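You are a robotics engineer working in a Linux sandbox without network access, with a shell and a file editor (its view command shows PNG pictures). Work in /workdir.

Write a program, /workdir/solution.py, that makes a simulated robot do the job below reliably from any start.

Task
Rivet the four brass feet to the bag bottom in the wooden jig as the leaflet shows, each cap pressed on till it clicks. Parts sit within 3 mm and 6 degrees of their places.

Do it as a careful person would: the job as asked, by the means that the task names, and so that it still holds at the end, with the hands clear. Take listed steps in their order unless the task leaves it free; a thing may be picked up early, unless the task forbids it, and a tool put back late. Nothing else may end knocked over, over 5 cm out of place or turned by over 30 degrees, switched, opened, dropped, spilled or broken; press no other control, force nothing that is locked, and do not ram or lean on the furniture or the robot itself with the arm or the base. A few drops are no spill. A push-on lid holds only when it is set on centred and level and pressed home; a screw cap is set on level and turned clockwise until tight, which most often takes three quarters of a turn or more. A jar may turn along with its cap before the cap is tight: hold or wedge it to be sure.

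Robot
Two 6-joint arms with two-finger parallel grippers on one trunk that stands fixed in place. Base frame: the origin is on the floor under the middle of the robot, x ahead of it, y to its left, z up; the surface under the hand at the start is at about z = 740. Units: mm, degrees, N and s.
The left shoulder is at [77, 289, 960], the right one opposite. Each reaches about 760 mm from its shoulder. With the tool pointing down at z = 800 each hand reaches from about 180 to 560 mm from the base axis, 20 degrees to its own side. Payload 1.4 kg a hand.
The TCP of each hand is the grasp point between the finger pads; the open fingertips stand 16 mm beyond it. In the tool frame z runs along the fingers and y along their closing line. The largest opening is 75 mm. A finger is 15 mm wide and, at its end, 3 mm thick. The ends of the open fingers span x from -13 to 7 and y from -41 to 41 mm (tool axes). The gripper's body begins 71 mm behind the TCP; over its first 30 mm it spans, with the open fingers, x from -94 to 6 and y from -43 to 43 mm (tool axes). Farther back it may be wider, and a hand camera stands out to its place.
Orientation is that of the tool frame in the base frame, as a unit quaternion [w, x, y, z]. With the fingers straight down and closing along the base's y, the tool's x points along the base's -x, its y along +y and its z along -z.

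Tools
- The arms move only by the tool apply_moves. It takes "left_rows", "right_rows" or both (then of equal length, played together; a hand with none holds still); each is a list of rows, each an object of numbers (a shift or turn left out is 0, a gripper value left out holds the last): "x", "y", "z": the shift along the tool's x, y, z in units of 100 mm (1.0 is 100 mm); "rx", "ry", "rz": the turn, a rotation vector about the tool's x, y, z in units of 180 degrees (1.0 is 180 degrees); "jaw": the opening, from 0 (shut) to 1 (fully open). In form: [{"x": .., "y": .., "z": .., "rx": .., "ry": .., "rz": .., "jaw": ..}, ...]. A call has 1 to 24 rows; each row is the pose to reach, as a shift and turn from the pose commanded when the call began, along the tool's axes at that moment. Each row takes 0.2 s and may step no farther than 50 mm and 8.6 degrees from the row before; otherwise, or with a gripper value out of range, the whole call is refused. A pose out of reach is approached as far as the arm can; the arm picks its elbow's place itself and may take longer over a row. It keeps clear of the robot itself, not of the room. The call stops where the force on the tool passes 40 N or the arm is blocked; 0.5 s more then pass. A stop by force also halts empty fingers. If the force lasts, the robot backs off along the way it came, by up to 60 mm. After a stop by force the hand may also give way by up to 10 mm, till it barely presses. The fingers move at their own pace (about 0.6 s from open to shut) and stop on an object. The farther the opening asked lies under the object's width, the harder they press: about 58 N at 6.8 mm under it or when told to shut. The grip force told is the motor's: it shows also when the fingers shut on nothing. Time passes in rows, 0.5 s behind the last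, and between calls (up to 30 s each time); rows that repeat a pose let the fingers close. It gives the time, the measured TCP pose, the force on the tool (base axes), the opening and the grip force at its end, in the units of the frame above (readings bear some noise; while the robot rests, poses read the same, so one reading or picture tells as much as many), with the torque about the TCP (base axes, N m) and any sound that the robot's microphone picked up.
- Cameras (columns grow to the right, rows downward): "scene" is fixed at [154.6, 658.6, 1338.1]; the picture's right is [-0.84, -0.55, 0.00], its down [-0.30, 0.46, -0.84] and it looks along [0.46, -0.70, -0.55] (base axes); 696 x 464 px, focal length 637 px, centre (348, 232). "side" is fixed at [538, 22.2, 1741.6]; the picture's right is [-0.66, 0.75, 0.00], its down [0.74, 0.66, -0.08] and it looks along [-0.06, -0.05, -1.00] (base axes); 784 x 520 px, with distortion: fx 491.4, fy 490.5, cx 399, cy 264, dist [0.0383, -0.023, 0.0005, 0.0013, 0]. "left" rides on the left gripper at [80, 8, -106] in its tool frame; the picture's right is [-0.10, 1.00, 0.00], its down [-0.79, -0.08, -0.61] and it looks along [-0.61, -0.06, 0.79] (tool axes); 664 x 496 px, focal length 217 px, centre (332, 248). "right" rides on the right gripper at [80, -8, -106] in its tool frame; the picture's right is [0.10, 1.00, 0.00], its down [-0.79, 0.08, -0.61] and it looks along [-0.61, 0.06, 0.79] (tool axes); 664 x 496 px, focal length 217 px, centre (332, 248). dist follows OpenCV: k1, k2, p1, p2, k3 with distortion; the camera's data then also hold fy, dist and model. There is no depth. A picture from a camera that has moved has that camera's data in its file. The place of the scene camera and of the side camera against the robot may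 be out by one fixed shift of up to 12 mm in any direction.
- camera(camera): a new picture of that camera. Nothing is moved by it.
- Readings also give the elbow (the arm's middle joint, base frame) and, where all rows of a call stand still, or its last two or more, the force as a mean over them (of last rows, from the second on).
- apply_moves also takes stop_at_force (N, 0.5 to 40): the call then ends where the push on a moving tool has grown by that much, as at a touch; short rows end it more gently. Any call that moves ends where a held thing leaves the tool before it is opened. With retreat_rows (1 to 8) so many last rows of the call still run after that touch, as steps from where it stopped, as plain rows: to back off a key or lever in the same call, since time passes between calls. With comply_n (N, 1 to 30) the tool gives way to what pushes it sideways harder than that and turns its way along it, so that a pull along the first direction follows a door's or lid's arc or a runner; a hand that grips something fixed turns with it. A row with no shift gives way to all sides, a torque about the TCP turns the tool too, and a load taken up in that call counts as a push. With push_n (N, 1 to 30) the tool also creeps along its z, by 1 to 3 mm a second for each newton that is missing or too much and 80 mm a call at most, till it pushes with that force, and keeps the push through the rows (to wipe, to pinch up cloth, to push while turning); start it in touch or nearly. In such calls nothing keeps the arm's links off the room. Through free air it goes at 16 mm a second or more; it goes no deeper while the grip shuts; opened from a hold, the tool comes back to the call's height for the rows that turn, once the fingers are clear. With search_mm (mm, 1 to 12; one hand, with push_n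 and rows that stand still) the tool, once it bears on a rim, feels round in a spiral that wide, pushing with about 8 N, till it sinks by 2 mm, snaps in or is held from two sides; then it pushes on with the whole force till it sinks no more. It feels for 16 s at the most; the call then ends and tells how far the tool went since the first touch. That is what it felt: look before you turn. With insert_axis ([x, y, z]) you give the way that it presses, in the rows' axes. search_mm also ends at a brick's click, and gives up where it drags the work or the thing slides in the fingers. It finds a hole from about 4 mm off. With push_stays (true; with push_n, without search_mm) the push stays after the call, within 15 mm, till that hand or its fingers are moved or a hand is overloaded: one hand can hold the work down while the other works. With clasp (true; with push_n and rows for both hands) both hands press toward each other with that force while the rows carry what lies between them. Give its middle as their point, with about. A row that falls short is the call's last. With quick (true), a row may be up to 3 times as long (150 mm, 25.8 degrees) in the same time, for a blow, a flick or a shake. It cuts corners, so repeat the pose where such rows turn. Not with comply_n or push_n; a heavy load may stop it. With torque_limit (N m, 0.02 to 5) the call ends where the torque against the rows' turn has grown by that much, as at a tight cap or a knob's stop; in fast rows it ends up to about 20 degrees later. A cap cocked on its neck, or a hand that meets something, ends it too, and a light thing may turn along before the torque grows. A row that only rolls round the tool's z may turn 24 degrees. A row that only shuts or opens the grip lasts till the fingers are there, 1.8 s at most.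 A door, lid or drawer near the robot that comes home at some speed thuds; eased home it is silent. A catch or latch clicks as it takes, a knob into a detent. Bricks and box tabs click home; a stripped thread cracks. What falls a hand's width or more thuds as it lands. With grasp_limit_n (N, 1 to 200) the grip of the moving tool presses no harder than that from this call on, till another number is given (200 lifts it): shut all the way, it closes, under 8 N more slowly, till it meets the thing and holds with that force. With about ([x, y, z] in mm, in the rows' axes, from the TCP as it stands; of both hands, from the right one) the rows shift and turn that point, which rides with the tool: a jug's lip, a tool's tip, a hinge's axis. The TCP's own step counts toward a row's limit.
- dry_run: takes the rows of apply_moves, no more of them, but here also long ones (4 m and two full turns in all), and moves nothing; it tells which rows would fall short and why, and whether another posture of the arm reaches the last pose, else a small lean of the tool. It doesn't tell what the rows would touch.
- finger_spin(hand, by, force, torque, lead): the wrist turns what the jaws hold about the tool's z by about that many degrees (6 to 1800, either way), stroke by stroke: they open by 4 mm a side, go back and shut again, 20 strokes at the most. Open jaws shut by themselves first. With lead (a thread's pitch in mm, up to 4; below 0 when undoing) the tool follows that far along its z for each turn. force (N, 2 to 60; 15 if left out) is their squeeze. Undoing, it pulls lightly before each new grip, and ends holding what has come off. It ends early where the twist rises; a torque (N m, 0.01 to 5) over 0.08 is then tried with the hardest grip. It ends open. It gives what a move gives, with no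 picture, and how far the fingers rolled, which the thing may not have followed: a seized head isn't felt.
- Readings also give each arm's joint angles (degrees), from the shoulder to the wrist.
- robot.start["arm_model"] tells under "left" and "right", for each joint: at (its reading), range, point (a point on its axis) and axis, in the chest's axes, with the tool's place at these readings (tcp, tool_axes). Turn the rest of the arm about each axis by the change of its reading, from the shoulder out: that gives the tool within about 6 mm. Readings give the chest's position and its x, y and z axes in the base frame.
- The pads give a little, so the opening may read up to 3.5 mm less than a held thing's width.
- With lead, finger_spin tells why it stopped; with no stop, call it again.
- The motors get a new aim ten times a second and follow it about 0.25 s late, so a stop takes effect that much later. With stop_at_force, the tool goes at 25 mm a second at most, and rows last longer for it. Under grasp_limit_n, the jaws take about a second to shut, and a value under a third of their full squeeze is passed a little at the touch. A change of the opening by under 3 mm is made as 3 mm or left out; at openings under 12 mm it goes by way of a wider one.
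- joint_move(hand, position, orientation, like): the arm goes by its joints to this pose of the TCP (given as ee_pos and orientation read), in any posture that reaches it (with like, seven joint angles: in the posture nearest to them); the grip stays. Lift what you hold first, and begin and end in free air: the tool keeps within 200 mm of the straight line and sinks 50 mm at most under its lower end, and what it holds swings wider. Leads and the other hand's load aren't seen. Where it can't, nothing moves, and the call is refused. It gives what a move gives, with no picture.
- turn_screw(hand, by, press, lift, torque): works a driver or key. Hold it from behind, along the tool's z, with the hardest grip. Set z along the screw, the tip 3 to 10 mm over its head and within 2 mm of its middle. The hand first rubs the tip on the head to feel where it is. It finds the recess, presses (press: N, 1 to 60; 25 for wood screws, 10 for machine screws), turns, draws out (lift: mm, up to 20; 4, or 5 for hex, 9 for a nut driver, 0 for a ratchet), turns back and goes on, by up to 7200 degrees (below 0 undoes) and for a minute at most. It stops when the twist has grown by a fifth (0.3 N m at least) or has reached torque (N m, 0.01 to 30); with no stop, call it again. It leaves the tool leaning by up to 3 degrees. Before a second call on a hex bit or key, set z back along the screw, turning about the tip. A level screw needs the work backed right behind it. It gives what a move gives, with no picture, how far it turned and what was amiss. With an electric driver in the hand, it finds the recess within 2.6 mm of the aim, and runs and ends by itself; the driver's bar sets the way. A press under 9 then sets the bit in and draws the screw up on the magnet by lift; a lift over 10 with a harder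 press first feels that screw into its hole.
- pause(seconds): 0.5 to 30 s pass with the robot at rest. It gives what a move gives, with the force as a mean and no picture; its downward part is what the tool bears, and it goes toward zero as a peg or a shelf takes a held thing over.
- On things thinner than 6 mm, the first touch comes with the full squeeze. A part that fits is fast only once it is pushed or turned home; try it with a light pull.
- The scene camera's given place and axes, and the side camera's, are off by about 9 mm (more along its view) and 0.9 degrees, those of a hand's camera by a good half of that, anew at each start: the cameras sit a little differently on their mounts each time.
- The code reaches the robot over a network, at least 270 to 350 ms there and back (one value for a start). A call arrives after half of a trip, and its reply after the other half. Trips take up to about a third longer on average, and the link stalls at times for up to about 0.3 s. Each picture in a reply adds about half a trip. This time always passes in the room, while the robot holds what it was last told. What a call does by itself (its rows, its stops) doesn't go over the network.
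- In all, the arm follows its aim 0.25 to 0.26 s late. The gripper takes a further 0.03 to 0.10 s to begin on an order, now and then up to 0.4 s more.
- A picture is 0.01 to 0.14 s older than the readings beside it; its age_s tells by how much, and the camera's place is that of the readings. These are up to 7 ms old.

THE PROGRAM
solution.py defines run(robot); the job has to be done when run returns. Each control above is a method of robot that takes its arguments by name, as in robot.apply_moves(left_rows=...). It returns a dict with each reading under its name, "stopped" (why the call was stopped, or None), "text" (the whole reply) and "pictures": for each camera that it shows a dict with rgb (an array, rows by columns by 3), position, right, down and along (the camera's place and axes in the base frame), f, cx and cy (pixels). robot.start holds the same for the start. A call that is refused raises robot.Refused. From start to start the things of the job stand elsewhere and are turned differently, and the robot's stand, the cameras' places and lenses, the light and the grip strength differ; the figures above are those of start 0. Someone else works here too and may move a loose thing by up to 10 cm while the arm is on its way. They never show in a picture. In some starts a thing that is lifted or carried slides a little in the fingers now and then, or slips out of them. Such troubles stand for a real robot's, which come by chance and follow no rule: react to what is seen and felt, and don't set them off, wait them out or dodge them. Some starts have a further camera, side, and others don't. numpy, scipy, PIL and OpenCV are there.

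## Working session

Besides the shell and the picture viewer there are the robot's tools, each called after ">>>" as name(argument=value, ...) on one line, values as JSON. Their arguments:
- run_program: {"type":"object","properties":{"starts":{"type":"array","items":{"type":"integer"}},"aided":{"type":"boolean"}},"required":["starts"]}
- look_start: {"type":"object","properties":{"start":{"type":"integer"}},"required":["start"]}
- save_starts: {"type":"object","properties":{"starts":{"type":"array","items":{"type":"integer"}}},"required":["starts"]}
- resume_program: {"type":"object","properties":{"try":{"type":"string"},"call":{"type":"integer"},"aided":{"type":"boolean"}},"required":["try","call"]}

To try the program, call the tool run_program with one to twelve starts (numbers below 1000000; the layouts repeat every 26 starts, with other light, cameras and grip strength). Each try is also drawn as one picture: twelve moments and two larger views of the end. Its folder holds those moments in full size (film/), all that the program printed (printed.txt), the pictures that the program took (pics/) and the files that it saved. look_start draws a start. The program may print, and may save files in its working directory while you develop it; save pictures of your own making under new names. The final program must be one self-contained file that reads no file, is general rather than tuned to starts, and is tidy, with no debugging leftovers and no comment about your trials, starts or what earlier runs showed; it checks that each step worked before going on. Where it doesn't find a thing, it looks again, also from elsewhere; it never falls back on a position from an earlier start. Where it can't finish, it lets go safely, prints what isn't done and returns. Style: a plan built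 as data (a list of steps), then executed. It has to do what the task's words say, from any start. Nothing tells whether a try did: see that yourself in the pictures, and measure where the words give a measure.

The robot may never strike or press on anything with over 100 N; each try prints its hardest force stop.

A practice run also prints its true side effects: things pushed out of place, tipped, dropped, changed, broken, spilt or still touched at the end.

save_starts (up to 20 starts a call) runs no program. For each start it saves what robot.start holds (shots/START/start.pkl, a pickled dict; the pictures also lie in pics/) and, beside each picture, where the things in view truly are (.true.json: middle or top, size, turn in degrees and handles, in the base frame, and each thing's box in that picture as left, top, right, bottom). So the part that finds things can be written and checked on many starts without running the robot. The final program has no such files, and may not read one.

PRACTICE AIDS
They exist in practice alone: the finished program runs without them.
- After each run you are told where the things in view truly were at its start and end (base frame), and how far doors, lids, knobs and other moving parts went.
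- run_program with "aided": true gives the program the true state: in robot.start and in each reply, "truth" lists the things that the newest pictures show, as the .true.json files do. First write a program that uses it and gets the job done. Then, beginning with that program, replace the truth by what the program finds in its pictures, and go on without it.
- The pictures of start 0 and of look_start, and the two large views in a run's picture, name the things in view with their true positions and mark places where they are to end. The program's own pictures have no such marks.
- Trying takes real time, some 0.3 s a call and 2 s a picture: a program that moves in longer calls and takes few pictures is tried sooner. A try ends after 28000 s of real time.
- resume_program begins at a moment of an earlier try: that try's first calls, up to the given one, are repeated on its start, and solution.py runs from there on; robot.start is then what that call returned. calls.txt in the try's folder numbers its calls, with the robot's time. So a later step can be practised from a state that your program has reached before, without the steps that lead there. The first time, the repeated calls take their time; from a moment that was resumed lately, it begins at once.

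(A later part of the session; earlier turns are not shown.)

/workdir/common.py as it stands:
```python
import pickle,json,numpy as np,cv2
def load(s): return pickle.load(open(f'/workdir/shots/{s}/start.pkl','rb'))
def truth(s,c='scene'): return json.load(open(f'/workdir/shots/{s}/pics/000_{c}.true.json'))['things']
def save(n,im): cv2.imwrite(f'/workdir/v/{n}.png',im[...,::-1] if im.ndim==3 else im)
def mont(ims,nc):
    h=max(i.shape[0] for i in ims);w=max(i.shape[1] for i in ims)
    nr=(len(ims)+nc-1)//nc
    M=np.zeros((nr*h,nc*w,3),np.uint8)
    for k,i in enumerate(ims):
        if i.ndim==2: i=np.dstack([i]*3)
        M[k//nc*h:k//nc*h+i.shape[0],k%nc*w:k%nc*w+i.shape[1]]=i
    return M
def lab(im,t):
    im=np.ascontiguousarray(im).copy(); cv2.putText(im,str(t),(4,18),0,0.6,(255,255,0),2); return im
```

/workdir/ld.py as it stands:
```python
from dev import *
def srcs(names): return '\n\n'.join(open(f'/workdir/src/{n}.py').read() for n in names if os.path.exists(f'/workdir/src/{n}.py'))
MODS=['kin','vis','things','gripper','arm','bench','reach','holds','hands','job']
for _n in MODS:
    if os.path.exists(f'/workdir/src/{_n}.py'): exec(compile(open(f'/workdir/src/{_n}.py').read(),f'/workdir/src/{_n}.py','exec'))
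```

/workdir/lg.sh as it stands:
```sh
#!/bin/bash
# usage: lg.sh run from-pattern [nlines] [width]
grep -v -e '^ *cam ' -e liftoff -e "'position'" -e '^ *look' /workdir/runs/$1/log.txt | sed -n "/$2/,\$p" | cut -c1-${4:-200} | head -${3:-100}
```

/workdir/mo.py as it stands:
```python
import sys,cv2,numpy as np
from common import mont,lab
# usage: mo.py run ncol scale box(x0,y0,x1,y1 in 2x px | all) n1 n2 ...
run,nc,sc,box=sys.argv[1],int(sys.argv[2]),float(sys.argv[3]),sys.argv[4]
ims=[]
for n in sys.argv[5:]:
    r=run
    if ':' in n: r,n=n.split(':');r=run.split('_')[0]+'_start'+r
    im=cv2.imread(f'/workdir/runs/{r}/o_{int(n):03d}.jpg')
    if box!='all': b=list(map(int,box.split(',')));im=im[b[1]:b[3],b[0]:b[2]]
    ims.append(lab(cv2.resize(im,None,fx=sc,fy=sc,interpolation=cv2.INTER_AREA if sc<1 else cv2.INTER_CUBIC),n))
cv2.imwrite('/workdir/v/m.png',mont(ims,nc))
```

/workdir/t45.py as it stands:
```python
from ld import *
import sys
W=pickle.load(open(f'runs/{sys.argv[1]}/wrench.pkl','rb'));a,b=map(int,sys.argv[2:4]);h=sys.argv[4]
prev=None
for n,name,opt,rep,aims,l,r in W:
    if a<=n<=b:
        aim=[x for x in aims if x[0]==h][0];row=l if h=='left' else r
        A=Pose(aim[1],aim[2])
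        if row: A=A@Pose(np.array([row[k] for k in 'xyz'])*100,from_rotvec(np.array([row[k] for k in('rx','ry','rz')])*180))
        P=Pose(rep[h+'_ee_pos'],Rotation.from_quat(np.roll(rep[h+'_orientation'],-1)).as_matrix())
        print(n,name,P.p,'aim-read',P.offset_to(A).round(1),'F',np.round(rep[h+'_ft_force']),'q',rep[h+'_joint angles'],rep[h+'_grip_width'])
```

```bash
cd /workdir; cat > t46.py <<'P'
import pickle,sys
V=pickle.load(open(f'runs/{sys.argv[1]}/views.pkl','rb'));a,b=map(int,sys.argv[2:4])
prev=None
for d in V:
    if a<=d['n']<=b:
        t=d['truth'];t=t.get('things',t) if isinstance(t,dict) else t
        s=[(x['name'].split()[-1][:4],*[int(c) for c in x['centre']],x['tilt']) for x in t if any(w in x['name'] for w in ('rivet','bottom')) and x['centre'][2]>760]
        if s!=prev: print(d['n'],s)
        prev=s
P
python t46.py 022_start4 206 400; echo; python t46.py 021_start3 290 420; python - <<'P'
import pickle
V=pickle.load(open('/workdir/runs/022_start4/views.pkl','rb'))
t=V[-3]['truth'];print(type(t)); print(t if not isinstance(t,dict) else t.keys())
P
```

```text
206 [('pane', 460, 79, 765, 0), ('stif', 460, 81, 769, 0)]
218 [('pane', 460, 79, 765, 0), ('stif', 460, 81, 769, 0), ('cap', 378, 43, 766, 0)]
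220 [('pane', 460, 79, 765, 0), ('stif', 460, 81, 769, 0), ('cap', 474, 4, 804, 0)]
222 [('pane', 460, 79, 765, 0), ('stif', 460, 81, 769, 0), ('cap', 477, 5, 791, 0)]
225 [('pane', 460, 79, 765, 0), ('stif', 460, 81, 769, 0), ('cap', 476, 5, 778, 0)]
243 [('pane', 460, 79, 765, 0), ('stif', 461, 80, 769, 0), ('cap', 477, 5, 778, 0)]
269 [('pane', 460, 79, 765, 0), ('stif', 461, 80, 769, 0), ('cap', 477, 5, 778, 0), ('cap', 375, -44, 762, 1)]
271 [('pane', 460, 79, 765, 0), ('stif', 461, 80, 769, 0), ('cap', 477, 5, 778, 0), ('cap', 471, 158, 802, 0)]
273 [('pane', 460, 79, 765, 0), ('stif', 461, 80, 769, 0), ('cap', 477, 5, 778, 0), ('cap', 472, 156, 786, 1)]
278 [('pane', 459, 79, 765, 0), ('stif', 460, 81, 769, 0), ('cap', 477, 5, 778, 0), ('cap', 475, 156, 778, 0)]
298 [('pane', 460, 79, 765, 0), ('stif', 460, 81, 769, 0), ('cap', 477, 5, 778, 0), ('cap', 476, 156, 778, 0)]
308 [('pane', 460, 79, 765, 0), ('stif', 460, 81, 769, 0), ('cap', 477, 5, 778, 0), ('cap', 476, 156, 778, 0), ('cap', 579, -117, 772, 1)]
310 [('pane', 460, 79, 765, 0), ('stif', 460, 81, 769, 0), ('cap', 477, 5, 778, 0), ('cap', 476, 156, 778, 0), ('cap', 447, 5, 806, 1)]
312 [('pane', 460, 79, 765, 0), ('stif', 460, 81, 769, 0), ('cap', 477, 5, 778, 0), ('cap', 476, 156, 778, 0), ('cap', 446, 4, 791, 0)]
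318 [('pane', 460, 80, 765, 0), ('stif', 460, 81, 769, 0), ('cap', 477, 5, 778, 0), ('cap', 476, 156, 778, 0), ('cap', 444, 6, 778, 1)]
322 [('pane', 460, 80, 765, 0), ('stif', 460, 81, 769, 0), ('cap', 477, 5, 778, 0), ('cap', 476, 156, 778, 0), ('cap', 444, 6, 778, 0)]
339 [('pane', 460, 79, 765, 0), ('stif', 460, 81, 769, 0), ('cap', 477, 5, 778, 0), ('cap', 476, 156, 778, 0), ('cap', 444, 5, 778, 0)]
346 [('pane', 460, 79, 765, 0), ('stif', 460, 81, 769, 0), ('cap', 607, -72, 771, 0), ('cap', 477, 5, 778, 0), ('cap', 476, 156, 778, 0), ('cap', 444, 5, 778, 0)]
348 [('pane', 460, 79, 765, 0), ('stif', 460, 81, 769, 0), ('cap', 441, 156, 809, 1), ('cap', 477, 5, 778, 0), ('cap', 476, 156, 778, 0), ('cap', 444, 5, 778, 0)]
350 [('pane', 460, 79, 765, 0), ('stif', 460, 81, 769, 0), ('cap', 444, 154, 792, 1), ('cap', 477, 5, 778, 0), ('cap', 476, 156, 778, 0), ('cap', 444, 5, 778, 0)]
353 [('pane', 460, 80, 765, 0), ('stif', 461, 81, 769, 0), ('cap', 445, 156, 778, 0), ('cap', 477, 5, 778, 0), ('cap', 476, 156, 778, 0), ('cap', 444, 5, 778, 0)]
357 [('pane', 460, 80, 765, 0), ('stif', 461, 81, 769, 0), ('cap', 445, 155, 778, 0), ('cap', 477, 5, 778, 0), ('cap', 476, 156, 778, 0), ('cap', 444, 5, 778, 0)]

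294 [('pane', 460, -20, 765, 0), ('stif', 459, -20, 769, 0)]
304 [('pane', 460, -20, 765, 0), ('stif', 459, -20, 769, 0), ('cap', 416, -226, 771, 0)]
306 [('pane', 460, -20, 765, 0), ('stif', 459, -20, 769, 0), ('cap', 475, -95, 807, 0)]
308 [('pane', 460, -20, 765, 0), ('stif', 459, -20, 769, 0), ('cap', 474, -96, 793, 0)]
311 [('pane', 460, -20, 765, 0), ('stif', 459, -20, 769, 0), ('cap', 475, -95, 778, 0)]
322 [('pane', 460, -20, 765, 0), ('stif', 459, -20, 769, 0), ('cap', 476, -94, 777, 0)]
334 [('pane', 460, -20, 765, 0), ('stif', 459, -20, 769, 0), ('cap', 476, -94, 777, 0), ('cap', 511, -274, 768, 1)]
336 [('pane', 460, -20, 765, 0), ('stif', 459, -20, 769, 0), ('cap', 476, -94, 777, 0), ('cap', 472, 57, 804, 0)]
338 [('pane', 460, -20, 765, 0), ('stif', 459, -20, 769, 0), ('cap', 476, -94, 777, 0), ('cap', 476, 56, 793, 0)]
343 [('pane', 460, -20, 765, 0), ('stif', 459, -20, 769, 0), ('cap', 476, -94, 777, 0), ('cap', 476, 55, 778, 0)]
353 [('pane', 460, -20, 765, 0), ('stif', 459, -21, 769, 0), ('cap', 475, -95, 777, 0), ('cap', 476, 55, 777, 0)]
364 [('pane', 460, -20, 765, 0), ('stif', 459, -21, 769, 0), ('cap', 475, -95, 777, 0), ('cap', 476, 55, 777, 0), ('cap', 584, -275, 769, 0)]
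366 [('pane', 460, -20, 765, 0), ('stif', 459, -21, 769, 0), ('cap', 475, -95, 777, 0), ('cap', 476, 55, 777, 0), ('cap', 442, -94, 807, 0)]
368 [('pane', 460, -20, 765, 0), ('stif', 459, -21, 769, 0), ('cap', 475, -95, 777, 0), ('cap', 476, 55, 777, 0), ('cap', 442, -95, 793, 0)]
374 [('pane', 460, -20, 765, 0), ('stif', 459, -21, 769, 0), ('cap', 475, -95, 777, 0), ('cap', 476, 55, 777, 0), ('cap', 444, -96, 778, 0)]
384 [('pane', 460, -20, 765, 0), ('stif', 460, -20, 769, 0), ('cap', 476, -95, 777, 0), ('cap', 476, 55, 777, 0), ('cap', 444, -95, 777, 0)]
395 [('pane', 460, -20, 765, 0), ('stif', 460, -20, 769, 0), ('cap', 476, -95, 777, 0), ('cap', 476, 55, 777, 0), ('cap', 625, -171, 767, 1), ('cap', 444, -95, 777, 0)]
397 [('pane', 460, -20, 765, 0), ('stif', 460, -20, 769, 0), ('cap', 476, -95, 777, 0), ('cap', 476, 55, 777, 0), ('cap', 445, 59, 806, 3), ('cap', 444, -95, 777, 0)]
399 [('pane', 460, -20, 765, 0), ('stif', 460, -20, 769, 0), ('cap', 476, -95, 777, 0), ('cap', 476, 55, 777, 0), ('cap', 445, 58, 792, 3), ('cap', 444, -95, 777, 0)]
403 [('pane', 461, -19, 766, 2), ('stif', 461, -20, 770, 2), ('cap', 476, -95, 777, 0), ('cap', 477, 56, 778, 2), ('cap', 449, 59, 786, 4), ('cap', 445, -94, 778, 2)]
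405 [('pane', 461, -19, 765, 0), ('stif', 460, -20, 769, 0), ('cap', 476, -95, 777, 0), ('cap', 476, 55, 777, 0), ('cap', 446, 55, 793, 4), ('cap', 444, -95, 777, 0)]
410 [('pane', 461, -19, 765, 0), ('stif', 460, -20, 769, 0), ('cap', 476, -95, 777, 0), ('cap', 476, 55, 777, 0), ('cap', 445, 55, 779, 3), ('cap', 444, -95, 777, 0)]
420 [('pane', 461, -20, 765, 0), ('stif', 461, -20, 769, 0), ('cap', 476, -96, 777, 0), ('cap', 477, 55, 777, 0), ('cap', 444, 55, 777, 0), ('cap', 444, -95, 777, 0)]
<class 'list'>
[{'name': 'red bottom panel', 'centre': [460.0, 80.0, 765.0], 'size': [200.0, 58.0, 3.0], 'yaw': 90.0, 'tilt': 0, 'foot_top_z': [764.0, 767.0]}, {'name': 'bottom stiffener', 'centre': [461.0, 81.0, 769.0], 'size': [184.0, 50.0, 4.0], 'yaw': -90.0, 'tilt': 0, 'foot_top_z': [767.0, 771.0]}, {'name': 'brass bag foot', 'centre': [476.0, 156.0, 764.0], 'size': [18.0, 18.0, 29.0], 'yaw': 170.0, 'tilt': 0, 'foot_top_z': [750.0, 779.0]}, {'name': 'brass bag foot', 'centre': [444.0, 5.0, 764.0], 'size': [18.0, 18.0, 29.0], 'yaw': 71.0, 'tilt': 0, 'foot_top_z': [750.0, 779.0]}, {'name': 'brass bag foot', 'centre': [476.0, 5.0, 764.0], 'size': [18.0, 18.0, 29.0], 'yaw': 66.0, 'tilt': 0, 'foot_top_z': [750.0, 779.0]}, {'name': 'brass bag foot', 'centre': [444.0, 155.0, 764.0], 'size': [18.0, 18.0, 29.0], 'yaw': 88.0, 'tilt': 0, 'foot_top_z': [750.0, 779.0]}, {'name': 'rivet cap', 'centre': [445.0, 155.0, 778.0], 'size': [16.0, 16.0, 12.0], 'yaw': -59.0, 'tilt': 0, 'foot_top_z': [772.0, 784.0]}, {'name': 'rivet cap', 'centre': [477.0, 5.0, 778.0], 'size': [16.0, 16.0, 12.0], 'yaw': -161.0, 'tilt': 0, 'foot_top_z': [772.0, 784.0]}, {'name': 'rivet cap', 'centre': [476.0, 156.0, 778.0], 'size': [16.0, 16.0, 12.0], 'yaw': -143.0, 'tilt': 0, 'foot_top_z': [772.0, 784.0]}, {'name':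 'rivet cap', 'centre': [444.0, 5.0, 778.0], 'size': [16.0, 16.0, 12.0], 'yaw': 117.0, 'tilt': 0, 'foot_top_z': [772.0, 784.0]}, {'name': 'panel rest', 'centre': [598.0, 71.0, 747.0], 'size': [100.0, 150.0, 14.0], 'yaw': -89.0, 'tilt': 0, 'foot_top_z': [740.0, 754.0]}, {'name': 'black cord lock plunger', 'centre': [460.0, 437.0, 763.0], 'size': [20.0, 20.0, 30.0], 'yaw': -90.0, 'tilt': 0, 'foot_top_z': [748.0, 778.0]}, {'name': 'teal cord lock plunger', 'centre': [520.0, 437.0, 763.0], 'size': [20.0, 20.0, 30.0], 'yaw': -90.0, 'tilt': 0, 'foot_top_z': [748.0, 778.0]}, {'name': 'red cord lock plunger', 'centre': [580.0, 437.0, 763.0], 'size': [20.0, 20.0, 30.0], 'yaw': -90.0, 'tilt': 0, 'foot_top_z': [748.0, 778.0]}, {'name': 'spring block', 'centre': [520.0, 465.0, 746.0], 'size': [124.0, 180.0, 12.0], 'yaw': -90.0, 'tilt': 0, 'foot_top_z': [740.0, 752.0]}, {'name': 'cord lock spring', 'centre': [460.0, 493.0, 755.0], 'size': [12.0, 12.0, 14.0], 'yaw': -90.0, 'tilt': 0, 'foot_top_z': [748.0, 762.0]}]
```

```bash
cd /workdir; ./lg.sh 022_start7 '== press cap 1' 150 170 | grep -v 'fit cap'
```

```text
== press cap 1 on till it clicks #211
 loose [([326.0, -48.0, 740.0], 0), ([559.0, -215.0, 740.0], 0), ([415.0, -247.0, 740.0], 0), ([684.0, -263.0, 740.0], 0)]
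 TAKE right cap at [ 415. -247.  740.] cost 1.0 lean5 roll-0 yaw15 grip [ 1.4  0.  18.9] q [ 13.  37. 109.  29.  89.  -5.]
  !! take Lost('the cap is not where it was')
 RECOVER #216 Lost('the cap is not where it was')
 TRUTH [('tom panel', [459.0, -19.0, 765.0], -90.0, 0), ('stiffener', [460.0, -21.0, 769.0], -90.0, 0), (' bag foot', [444.0, -95.0, 764.0], -34.0, 0), (' bag foot', [476
 stray (array([ 466.9, -245.6,  740. ]), array([ 0., -0.,  1.]), 0)
 loose [([326.0, -48.0, 740.0], 0), ([559.0, -215.0, 740.0], 0), ([684.0, -263.0, 740.0], 0), ([467.0, -246.0, 740.0], 0)]
 TAKE right cap at [326. -48. 740.] cost 1.0 lean5 roll-0 yaw45 grip [ 1.4  0.  18.9] q [ 48.  41. 101.  33.  89.   1.]
  glide #229 t437 F[-0.  1.  1.] w29.8 g0 to [326.6 -48.1 773. ] err [-0.27 -0.04 -0.36 -0.1   0.11 -0.05]
  glide #231 t439 F[-1.  0. -0.] w29.8 g0 to [327.1 -48.1 759. ] err [ 0.05 -0.13 -0.73 -0.14  0.22 -0.01]
  CALL #232 t441 F[-0. -1. -0.] w14.7 g32 {'grasp_limit_n': 40.0} [] [305.9, -21.0, 759.2]
 glide #234 t443 F[0. 2. 0.] w14.7 g32 to [327.4 -47.1 781. ] err [ 1.25  0.49 -1.81  0.06  0.04  0.23]
   load at [328.4 -46.1 760.8] tilt 0.3 grip [ 1.45  0.   18.69]
 PUT cap at [ 495.8 -118.4  771.2]
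    load at [ 494.9 -116.4  803.1] tilt 0.2 grip [ 1.45  0.   18.69]
  glide #238 t449 F[-0.  0.  0.] w14.7 g32 to [ 495.7 -118.5  804.9] err [-1.59 -0.25  1.04 -0.14 -0.14  0.02]
    load at [ 494.4 -118.2  787.6] tilt 0.2 grip [ 1.45  0.   18.69]
  glide #240 t451 F[-1. -0. -0.] w14.7 g32 to [ 495.7 -118.5  800.9] err [-0.75  0.24 -0.7  -0.15  0.   -0.08]
  glide #241 t453 F[-1. -0.  2.] w14.7 g32 to [ 495.7 -118.5  787.4] err [ 0.22  0.68  2.75 -0.18  0.11 -0.07]
    load at [ 496.  -117.5  771.7] tilt 0.4 grip [ 1.45  0.   18.69]
 confirm
 CONFIRMED cap [-0.6   0.62  2.24] tilt 0.3
 PRESS right cost 0.8 lean10 roll0 yaw30
  glide #251 t470 F[-0.  0. -0.] w0.0 g35 to [ 497.9 -117.2  805. ] err [ 0.73  0.99  0.34  0.09  0.13 -0.19]
  glide #252 t472 F[ 1. -0.  4.] w0.0 g35 to [ 497.9 -117.2  796. ] err [ 1.57  1.42  5.27  0.27 -0.05 -0.18]
  push #253 t474 F[ 0. -1. 13.] w0.0 g36 [ 498.91 -116.41  799.02]
  CALL #254 t476 F[-1.  0. 18.] w0.0 g36 {} ['heard: snap'] [478.6, -91.4, 796.9]
  push #254 t476 F[-1.  0. 18.] w0.0 g36 [ 498.47 -115.82  796.93]
== press cap 2 on till it clicks #256
 loose [([559.0, -215.0, 740.0], 0), ([684.0, -263.0, 740.0], 0), ([467.0, -246.0, 740.0], 0)]
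 TAKE right cap at [ 467. -246.  740.] cost 1.9 lean20 roll0 yaw15 grip [ 3.1  0.  19.8] q [ 11.  35. 113.  12.  88.  -6.]
  glide #259 t486 F[ 0. -0.  0.] w30.0 g0 to [ 463.3 -246.8  773.7] err [ 0.01 -0.05  1.13 -0.23 -0.17  0.06]
  glide #261 t488 F[-0. -0.  1.] w30.0 g0 to [ 462.7 -247.4  759.7] err [0.47 0.63 1.26 0.12 0.11 0.02]
  CALL #262 t490 F[-0.  0.  0.] w14.5 g33 {'grasp_limit_n': 40.0} [] [445.3, -223.3, 760.3]
 glide #264 t493 F[1. 0. 0.] w14.5 g32 to [ 463.7 -246.5  783.8] err [-0.75  0.05 -0.77  0.08  0.    0.21]
   load at [ 465.6 -245.8  762.1] tilt 0.1 grip [ 4.59 -0.05 20.91]
 PUT cap at [496.3  31.6 771.2]
    load at [494.8  33.2 798.6] tilt 0.1 grip [ 4.59 -0.05 20.91]
  glide #268 t500 F[ 2.  1. -0.] w14.5 g33 to [494.3  29.6 807.4] err [ 1.2   0.79  1.35  0.09 -0.09 -0.15]
    load at [497.   32.8 788. ] tilt 0.0 grip [ 4.59 -0.05 20.91]
  glide #270 t502 F[1. 0. 0.] w14.5 g32 to [494.3  29.6 803.4] err [ 0.97  0.6   3.5   0.1  -0.09 -0.13]
  glide #271 t503 F[1. 1. 0.] w14.5 g32 to [494.3  29.6 803.4] err [ 0.33  0.09  0.03  0.05  0.03 -0.17]
  glide #272 t506 F[1. 1. 4.] w14.5 g32 to [494.3  29.6 789.9] err [ 0.24 -0.2   4.19  0.29 -0.26 -0.01]
    load at [496.3  31.6 773.4] tilt 0.2 grip [ 4.59 -0.05 20.91]
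 CALL #274 t508 F[-1. -1. -1.] w24.6 g0 {} ['heard: snap'] [473.7, 54.7, 795.4]
 confirm
 CONFIRMED cap [0.09 0.49 1.68] tilt 0.3
 PRESS left cost 0.7 lean10 roll0 yaw-30
  glide #283 t529 F[-1.  1.  1.] w0.0 g29 to [498.3  30.4 805. ] err [-1.02 -0.75  0.12  0.05  0.04  0.19]
  glide #284 t531 F[0. 1. 4.] w0.0 g29 to [498.3  30.4 796. ] err [-0.08 -1.32  6.52 -0.13 -0.16  0.14]
  push #285 t534 F[ 2. -1. 12.] w0.0 g29 [495.02  27.89 798.81]
  push #286 t536 F[ 0. -1. 17.] w0.0 g29 [494.15  28.44 796.83]
  push #287 t538 F[ 3. -2. 23.] w0.0 g29 [491.75  29.3  793.65]
  push #288 t540 F[ 4. -3. 28.] w0.0 g29 [490.68  29.39 791.94]
== press cap 3 on till it clicks #290
 loose [([559.0, -215.0, 740.0], 0), ([684.0, -263.0, 740.0], 0)]
 TAKE right cap at [ 559. -215.  740.] cost 1.1 lean10 roll0 yaw15 grip [ 1.9  0.  19.3] q [13. 62. 61. 47. 89. -5.]
  glide #294 t556 F[ 1. -0.  1.] w29.5 g0 to [ 557.7 -215.9  773.3] err [ 1.52 -0.33  1.04 -0.07 -0.2   0.03]
  glide #296 t558 F[-1. -0.  0.] w29.5 g0 to [ 557.3 -216.1  759.3] err [-2.23 -1.04 -1.85 -0.11  0.13 -0.06]
  glide #297 t560 F[-1. -0. -0.] w29.5 g0 to [ 557.3 -216.1  759.3] err [-1.92 -0.27 -0.66 -0.14  0.23  0.02]
  glide #298 t561 F[-1. -0. -0.] w29.5 g0 to [ 557.3 -216.1  759.3] err [ 0.78 -0.48  0.42 -0.09  0.01 -0.03]
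  CALL #299 t562 F[ 1. -0. -0.] w14.8 g35 {'grasp_limit_n': 40.0} [] [538.9, -193.0, 759.9]
 glide #301 t564 F[ 0. -0. -1.] w14.8 g35 to [ 558.  -216.9  782.3] err [-0.61 -0.51 -1.38 -0.14  0.45  0.03]
   load at [ 559.9 -216.8  762.5] tilt 0.4 grip [ 0.91 -0.01 19.89]
 PUT cap at [ 463.8 -118.3  771.2]
    load at [ 462.5 -117.6  798.9] tilt 0.4 grip [ 0.91 -0.01 19.89]
  glide #305 t571 F[-1.  0.  0.] w14.8 g36 to [ 461.6 -119.5  806. ] err [ 0.01 -0.06 -0.81  0.05  0.07 -0.15]
    load at [ 463.5 -118.   785.8] tilt 0.2 grip [ 0.91 -0.01 19.89]
  glide #307 t573 F[-0. -0.  1.] w14.8 g35 to [ 461.6 -119.5  802. ] err [ 0.13  0.15  0.14  0.05  0.06 -0.03]
  glide #308 t575 F[-1. -1.  5.] w14.8 g36 to [ 461.6 -119.5  788.5] err [-0.39  0.11  7.88  0.08 -0.05 -0.06]
    load at [ 463.4 -117.7  777.2] tilt 0.1 grip [ 0.91 -0.01 19.89]
  glide #310 t577 F[-0. -0.  0.] w14.8 g36 to [ 461.6 -119.5  806. ] err [-1.29 -0.76  0.36  0.08 -0.06 -0.01]
    load at [ 462.6 -118.7  786.7] tilt 0.0 grip [ 0.91 -0.01 19.89]
  glide #312 t580 F[ 0. -0.  0.] w14.8 g36 to [ 461.6 -119.5  802. ] err [ 0.42  0.33  1.36  0.16 -0.28 -0.1 ]
  glide #313 t582 F[0. 1. 3.] w14.8 g36 to [ 461.6 -119.5  788.5] err [-0.13  0.58  8.01 -0.04 -0.11  0.04]
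    load at [ 464.1 -117.7  777.1] tilt 0.1 grip [ 0.91 -0.01 19.89]
  glide #315 t584 F[-0.  0.  0.] w14.8 g36 to [ 463.2 -119.5  806. ] err [ 0.26 -0.   -1.29 -0.2   0.09 -0.11]
    load at [ 465.3 -117.8  785.2] tilt 0.4 grip [ 0.91 -0.01 19.89]
  glide #317 t586 F[ 1. -0. -0.] w14.8 g35 to [ 463.2 -119.5  802. ] err [ 0.33  0.53  0.26 -0.02 -0.08 -0.09]
  glide #318 t589 F[ 1. -0.  2.] w14.8 g35 to [ 463.2 -119.5  788.5] err [ 0.22 -0.04  1.95 -0.1  -0.23 -0.11]
    load at [ 465.5 -118.1  770.9] tilt 0.2 grip [ 0.91 -0.01 19.89]
 CALL #320 t591 F[1. 1. 0.] w23.8 g0 {} ['heard: snap'] [442.5, -95.5, 789.5]
 confirm
 CONFIRMED cap [0.09 0.32 2.38] tilt 0.6
 PRESS right cost 0.8 lean10 roll0 yaw30
  glide #328 t605 F[ 0.  1. -0.] w0.0 g35 to [ 465.9 -117.1  805. ] err [-1.25 -0.79 -0.53 -0.06 -0.02  0.21]
  glide #329 t606 F[-0.  0. -0.] w0.0 g35 to [ 465.9 -117.1  805. ] err [-0.88 -0.32 -0.83 -0.01 -0.12 -0.07]
  glide #330 t608 F[0. 1. 4.] w0.0 g35 to [ 465.9 -117.1  796. ] err [-0.3   0.19  5.29  0.02 -0.23 -0.09]
  push #331 t610 F[-1.  1. 13.] w0.0 g35 [ 464.75 -117.72  799.24]
  push #332 t612 F[-0.  0. 19.] w0.0 g35 [ 464.17 -117.32  798.24]
  push #333 t614 F[-2.  0. 25.] w0.0 g35 [ 464.11 -117.82  797.15]
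  push #334 t615 F[ 1.  1. 29.] w0.0 g35 [ 460.72 -120.33  792.5 ]
== press cap 4 on till it clicks #336
 loose [([684.0, -263.0, 740.0], 0)]
 TAKE right cap at [ 684. -263.  740.] cost 3.7 lean30 roll0 yaw-0 grip [ 4.4  0.  19.9] q [ 6. 73. 43. 35. 92.  3.]
  glide #339 t625 F[-1. -0.  1.] w30.0 g0 to [ 679.6 -264.3  773.5] err [-2.42  0.38 -1.77 -0.09  0.22 -0.02]
  glide #341 t627 F[1. 0. 1.] w30.0 g0 to [ 679.8 -264.7  759.5] err [-1.24 -0.31 -1.94 -0.14  0.23  0.21]
  glide #342 t629 F[-1. -0. -0.] w30.0 g0 to [ 679.8 -264.7  759.5] err [-0.43  0.32 -1.16 -0.02  0.12  0.22]
  CALL #343 t631 F[ 0. -0.  0.] w14.5 g32 {'grasp_limit_n': 40.0} [] [661.3, -242.0, 758.2]
 glide #345 t633 F[ 1. -0. -0.] w14.5 g32 to [ 679.7 -264.3  780.6] err [-1.43 -0.02 -4.4   0.01  0.66  0.12]
   load at [ 683.6 -264.2  758.9] tilt 0.7 grip [ 3.87 -0.02 18.4 ]
 PUT cap at [464.3  31.7 771.2]
    load at [463.   31.7 798.8] tilt 0.5 grip [ 3.87 -0.02 18.4 ]
  glide #349 t640 F[0. 0. 1.] w14.5 g32 to [460.1  27.6 804.1] err [-0.33 -0.46 -2.81 -0.27  0.33 -0.02]
    load at [463.3  31.4 783.9] tilt 0.5 grip [ 3.87 -0.02 18.4 ]
  glide #351 t642 F[-0.  0. -0.] w14.5 g32 to [460.1  27.6 800.1] err [ 0.49  0.03  1.41 -0.06  0.19  0.05]
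  glide #352 t644 F[0. 1. 2.] w14.5 g33 to [460.1  27.6 786.6] err [ 0.36 -0.03  4.    0.19 -0.1   0.08]
    load at [464.   32.5 773.1] tilt 0.0 grip [ 3.87 -0.02 18.4 ]
 confirm
 CONFIRMED cap [0.47 0.83 1.69] tilt 0.4
 PRESS left cost 0.7 lean10 roll0 yaw-30
  glide #363 t668 F[ 0. -1.  0.] w0.0 g29 to [466.3  30.5 805. ] err [-0.43  0.09  1.62 -0.23  0.02  0.22]
  glide #364 t670 F[0. 0. 2.] w0.0 g29 to [466.3  30.5 796. ] err [-0.07 -0.46  6.53 -0.22  0.02  0.12]
  push #365 t672 F[-0. -1. 12.] w0.0 g29 [462.51  30.77 798.77]
  CALL #366 t674 F[ 1. -1. 16.] w0.0 g29 {} ['heard: snap'] [439.2, 38.9, 798.6]
  push #366 t674 F[ 1. -1. 16.] w0.0 g29 [461.22  31.31 796.11]
== see that the bottom lies flat in the jig #368
== take the hands clear #372
TRUTH [('tom panel', [459.0, -19.0, 765.0], -90.0, 0), ('stiffener', [460.0, -20.0, 769.0], -90.0, 0), (' bag foot', [444.0, -95.0, 764.0], -34.0, 0), (' bag foot', [475.
```

```bash
cd /workdir; python t45.py 022_start4 294 318 right; python mo.py 022_start4 3 1.0 400,250,900,650 298 300 306
```

```text
294 apply_moves [ 307.2 -434.9  932.3] aim-read [-2.1  1.3  1.  -0.2  0.1  0.2] F [-0.  0. -0.] q [-27.6, 13.2, 0.0, 100.8, 66.7, 91.7, 0.1] 75.0
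295 apply_moves [ 307.2 -434.9  932.3] aim-read [-2.1  1.3  1.  -0.2  0.1  0.2] F [ 0. -1. -1.] q [-27.6, 13.2, 0.0, 100.8, 66.7, 91.7, 0.1] 75.0
296 apply_moves [ 307.2 -434.9  932.3] aim-read [-2.1  1.3  1.  -0.2  0.1  0.2] F [1. 0. 1.] q [-27.6, 13.2, 0.0, 100.8, 66.7, 91.7, 0.1] 75.0
297 apply_moves [ 573.5 -119.3  802.3] aim-read [-4.6  2.5 -3.6 -0.2 -0.  -0.1] F [ 0. -1. -1.] q [19.7, 62.6, 0.0, 49.9, 47.6, 91.9, 3.7] 30.0
299 apply_moves [ 572.9 -117.5  774.3] aim-read [-4.9  1.6 -4.7 -0.5  0.3  0. ] F [-0. -0.  0.] q [19.9, 64.3, 0.0, 53.0, 42.6, 91.9, 4.0] 30.0
301 apply_moves [ 572.7 -116.1  760.9] aim-read [-4.8  2.6 -3.  -0.5 -0.  -0. ] F [ 0.  1. -0.] q [20.0, 65.5, 0.0, 53.9, 40.4, 91.9, 4.0] 30.0
302 apply_moves [ 571.5 -115.2  758.9] aim-read [-2.4  3.2  3.7 -0.2 -0.4  0.2] F [-1. -1. -0.] q [20.2, 65.2, 0.0, 55.0, 39.5, 92.4, 4.5] 30.0
303 apply_moves [ 571.1 -115.2  760.6] aim-read [-3.   3.3  3.   0.2 -0.2  0.4] F [-1.  0.  1.] q [20.2, 65.2, 0.0, 54.6, 40.1, 92.3, 4.2] 30.0
304 apply_moves [ 571.9 -115.3  760.7] aim-read [-2.4  3.7  4.3  0.3 -0.5  0.3] F [ 0.  1. -1.] q [20.2, 65.2, 0.0, 54.6, 40.0, 92.3, 4.2] 30.0
305 apply_moves [ 575.3 -114.4  764.3] aim-read [-3.   2.4 -0.3 -0.1 -0.   0.2] F [-2. -0.  1.] q [20.2, 65.2, 0.0, 53.7, 40.2, 92.3, 4.3] 14.4
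307 apply_moves [ 579.8 -113.2  790.9] aim-read [-2.7  2.9  5.1  0.  -0.3  0.1] F [ 0. -0. -0.] q [20.1, 63.6, 0.0, 50.8, 43.9, 92.4, 4.2] 14.4
309 apply_moves [448.3  10.9 828. ] aim-read [-4.6  3.   2.5  0.1 -0.4 -0. ] F [ 4.  2. -1.] q [39.1, 45.9, 0.0, 75.4, 37.4, 93.8, 9.2] 14.4
311 apply_moves [446.4   9.8 811. ] aim-read [-5.6  3.3 -2.3 -0.2  0.2  0.1] F [-1. -2.  0.] q [39.2, 47.3, 0.0, 76.7, 35.1, 93.8, 9.2] 14.4
313 apply_moves [444.9  12.8 807.9] aim-read [-5.   1.7 -2.9 -0.3  0.2 -0. ] F [ 0. -1.  0.] q [39.5, 47.8, 0.0, 76.7, 34.7, 93.8, 9.5] 14.4
314 apply_moves [447.1  11.3 809.3] aim-read [-3.8  1.5  0.  -0.2 -0.3  0.1] F [-1. -1.  1.] q [39.2, 47.8, 0.0, 76.4, 35.1, 93.8, 9.5] 14.4
315 apply_moves [446.3  11.8 809.5] aim-read [-4.5  2.8  1.8  0.1 -0.2  0.3] F [-0. -1. -0.] q [39.5, 47.5, 0.0, 76.8, 34.7, 94.3, 9.6] 14.4
316 apply_moves [446.1  11.1 808.8] aim-read [-5.8  1.7 -3.9 -0.3  0.3  0.2] F [ 0.  0. -0.] q [39.3, 47.6, 0.0, 76.8, 34.8, 93.8, 9.5] 14.4
317 apply_moves [445.3  12.1 798.5] aim-read [-5.5  0.8 -8.2 -0.5  0.2  0.1] F [-1. -0.  2.] q [39.4, 48.5, 0.0, 77.6, 33.1, 93.8, 9.6] 14.1
```

View /workdir/v/m.png

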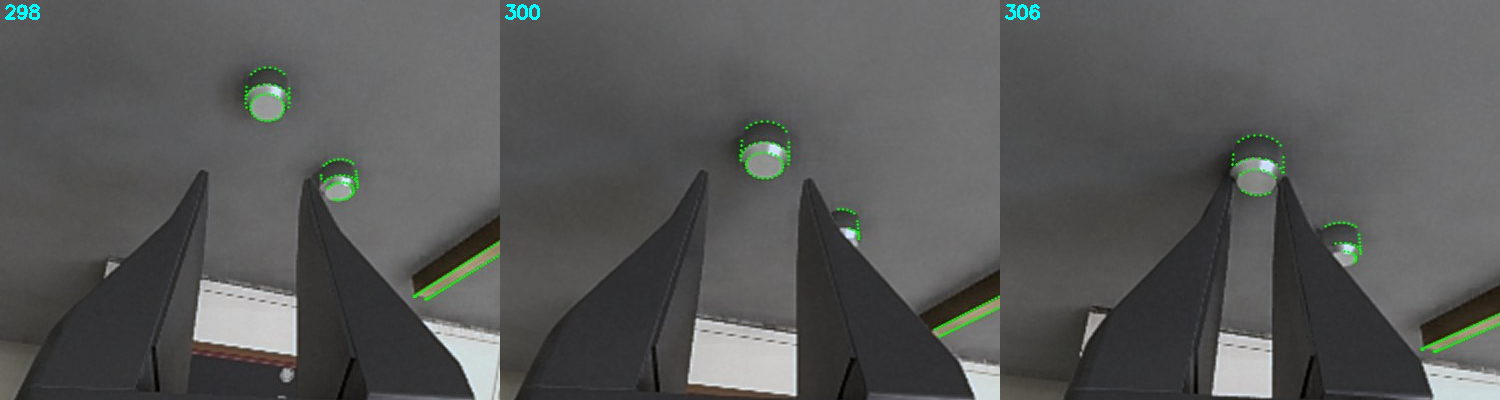

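```bash
cd /workdir; python t45.py 022_start4 1 300 right | awk '{k=$0; sub(/^[0-9]+ [a-z_]+/,"",k); sub(/F \[.*/,"",k); if(k!=p) print; p=k}' | cut -c1-150 | tail -32; sed -n 1,3p runs/022_start4/calls.txt; grep -n joint_move runs/022_start4/calls.txt
```

```text
173 apply_moves [ 307.1 -435.   932.3] aim-read [-2.   1.4  1.  -0.1 -0.1  0.2] F [ 0. -0. -1.] q [-27.6, 13.2, 0.0, 100.8, 66.7, 91.8, 0.1] 75.0
175 apply_moves [ 307.1 -435.1  932.3] aim-read [-2.   1.5  1.  -0.1 -0.1  0.2] F [ 0. -1. -1.] q [-27.6, 13.2, 0.0, 100.8, 66.7, 91.8, 0.1] 75.0
193 apply_moves [ 307.1 -435.   932.3] aim-read [-2.   1.4  1.  -0.1 -0.1  0.2] F [-0.  1.  0.] q [-27.6, 13.2, 0.0, 100.8, 66.7, 91.8, 0.1] 75.0
195 apply_moves [ 307.1 -435.1  932.3] aim-read [-2.   1.5  1.  -0.1 -0.1  0.2] F [-0. -0.  0.] q [-27.6, 13.2, 0.0, 100.8, 66.7, 91.8, 0.1] 75.0
200 apply_moves [ 307.1 -435.   932.3] aim-read [-2.   1.4  1.  -0.1 -0.1  0.2] F [-0. -1.  0.] q [-27.6, 13.2, 0.0, 100.8, 66.7, 91.8, 0.1] 75.0
215 apply_moves [ 307.1 -435.   932.3] aim-read [-2.   1.4  1.  -0.2  0.1  0.2] F [-0.  1.  1.] q [-27.6, 13.2, 0.0, 100.8, 66.7, 91.7, 0.1] 75.0
228 apply_moves [ 307.1 -435.1  932.3] aim-read [-2.   1.5  1.  -0.2  0.1  0.2] F [-0.  0. -0.] q [-27.6, 13.2, 0.0, 100.8, 66.7, 91.7, 0.1] 75.0
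230 apply_moves [ 307.2 -435.   932.3] aim-read [-2.1  1.4  1.  -0.2  0.1  0.2] F [ 0. -0. -0.] q [-27.6, 13.2, 0.0, 100.8, 66.7, 91.7, 0.1] 75.0
232 apply_moves [ 307.1 -435.   932.3] aim-read [-2.   1.4  1.  -0.2  0.1  0.2] F [ 0.  0. -0.] q [-27.6, 13.2, 0.0, 100.8, 66.7, 91.7, 0.1] 75.0
234 apply_moves [ 307.2 -435.   932.3] aim-read [-2.1  1.4  1.  -0.2  0.1  0.2] F [ 0. -1.  0.] q [-27.6, 13.2, 0.0, 100.8, 66.7, 91.7, 0.1] 75.0
235 apply_moves [ 307.1 -435.   932.3] aim-read [-2.   1.4  1.  -0.2  0.1  0.2] F [ 1.  0. -1.] q [-27.6, 13.2, 0.0, 100.8, 66.7, 91.7, 0.1] 75.0
236 apply_moves [ 307.1 -435.1  932.3] aim-read [-2.   1.5  1.  -0.2  0.1  0.2] F [-0.  0.  0.] q [-27.6, 13.2, 0.0, 100.8, 66.7, 91.7, 0.1] 75.0
237 apply_moves [ 307.2 -435.   932.3] aim-read [-2.1  1.4  1.  -0.2  0.1  0.2] F [-1. -1.  0.] q [-27.6, 13.2, 0.0, 100.8, 66.7, 91.7, 0.1] 75.0
238 apply_moves [ 307.1 -435.1  932.3] aim-read [-2.   1.5  1.  -0.2  0.1  0.2] F [ 1. -0. -0.] q [-27.6, 13.2, 0.0, 100.8, 66.7, 91.7, 0.1] 75.0
240 apply_moves [ 307.2 -435.   932.3] aim-read [-2.1  1.4  1.  -0.2  0.1  0.2] F [0. 0. 0.] q [-27.6, 13.2, 0.0, 100.8, 66.7, 91.7, 0.1] 75.0
242 apply_moves [ 307.1 -435.   932.3] aim-read [-2.   1.4  1.  -0.2  0.1  0.2] F [-1. -1. -1.] q [-27.6, 13.2, 0.0, 100.8, 66.7, 91.7, 0.1] 75.0
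244 apply_moves [ 307.2 -435.   932.3] aim-read [-2.1  1.4  1.  -0.2  0.1  0.2] F [-1.  0.  0.] q [-27.6, 13.2, 0.0, 100.8, 66.7, 91.7, 0.1] 75.0
250 apply_moves [ 307.2 -434.9  932.3] aim-read [-2.1  1.3  1.  -0.2  0.1  0.2] F [-0. -0.  1.] q [-27.6, 13.2, 0.0, 100.8, 66.7, 91.7, 0.1] 75.0
251 apply_moves [ 307.2 -435.   932.3] aim-read [-2.1  1.4  1.  -0.2  0.1  0.2] F [ 0. -0.  1.] q [-27.6, 13.2, 0.0, 100.8, 66.7, 91.7, 0.1] 75.0
253 apply_moves [ 307.1 -435.   932.3] aim-read [-2.   1.4  1.  -0.2  0.1  0.2] F [-0. -1. -0.] q [-27.6, 13.2, 0.0, 100.8, 66.7, 91.7, 0.1] 75.0
254 apply_moves [ 307.2 -435.   932.3] aim-read [-2.1  1.4  1.  -0.2  0.1  0.2] F [-1. -1.  0.] q [-27.6, 13.2, 0.0, 100.8, 66.7, 91.7, 0.1] 75.0
258 apply_moves [ 307.2 -434.9  932.3] aim-read [-2.1  1.3  1.  -0.2  0.1  0.2] F [-0.  0. -1.] q [-27.6, 13.2, 0.0, 100.8, 66.7, 91.7, 0.1] 75.0
260 apply_moves [ 307.2 -435.   932.3] aim-read [-2.1  1.4  1.  -0.2  0.1  0.2] F [-0.  0. -1.] q [-27.6, 13.2, 0.0, 100.8, 66.7, 91.7, 0.1] 75.0
263 apply_moves [ 307.2 -434.9  932.3] aim-read [-2.1  1.3  1.  -0.2  0.1  0.2] F [1. 1. 0.] q [-27.6, 13.2, 0.0, 100.8, 66.7, 91.7, 0.1] 75.0
264 apply_moves [ 307.2 -435.   932.3] aim-read [-2.1  1.4  1.  -0.2  0.1  0.2] F [-1. -0. -0.] q [-27.6, 13.2, 0.0, 100.8, 66.7, 91.7, 0.1] 75.0
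265 apply_moves [ 307.2 -434.9  932.3] aim-read [-2.1  1.3  1.  -0.2  0.1  0.2] F [-1.  0.  0.] q [-27.6, 13.2, 0.0, 100.8, 66.7, 91.7, 0.1] 75.0
272 apply_moves [ 307.2 -435.   932.3] aim-read [-2.1  1.4  1.  -0.2  0.1  0.2] F [ 0.  0. -0.] q [-27.6, 13.2, 0.0, 100.8, 66.7, 91.7, 0.1] 75.0
274 apply_moves [ 307.2 -434.9  932.3] aim-read [-2.1  1.3  1.  -0.2  0.1  0.2] F [0. 1. 1.] q [-27.6, 13.2, 0.0, 100.8, 66.7, 91.7, 0.1] 75.0
275 apply_moves [ 307.2 -435.   932.3] aim-read [-2.1  1.4  1.  -0.2  0.1  0.2] F [-0.  0.  0.] q [-27.6, 13.2, 0.0, 100.8, 66.7, 91.7, 0.1] 75.0
276 apply_moves [ 307.2 -434.9  932.3] aim-read [-2.1  1.3  1.  -0.2  0.1  0.2] F [0. 1. 0.] q [-27.6, 13.2, 0.0, 100.8, 66.7, 91.7, 0.1] 75.0
297 apply_moves [ 573.5 -119.3  802.3] aim-read [-4.6  2.5 -3.6 -0.2 -0.  -0.1] F [ 0. -1. -1.] q [19.7, 62.6, 0.0, 49.9, 47.6, 91.9, 3.7] 30.0
299 apply_moves [ 572.9 -117.5  774.3] aim-read [-4.9  1.6 -4.7 -0.5  0.3  0. ] F [-0. -0.  0.] q [19.9, 64.3, 0.0, 53.0, 42.6, 91.9, 4.0] 30.0
1 5.0 s apply_moves
2 5.3 s camera
3 10.8 s apply_moves
256:256 509.8 s joint_move
```

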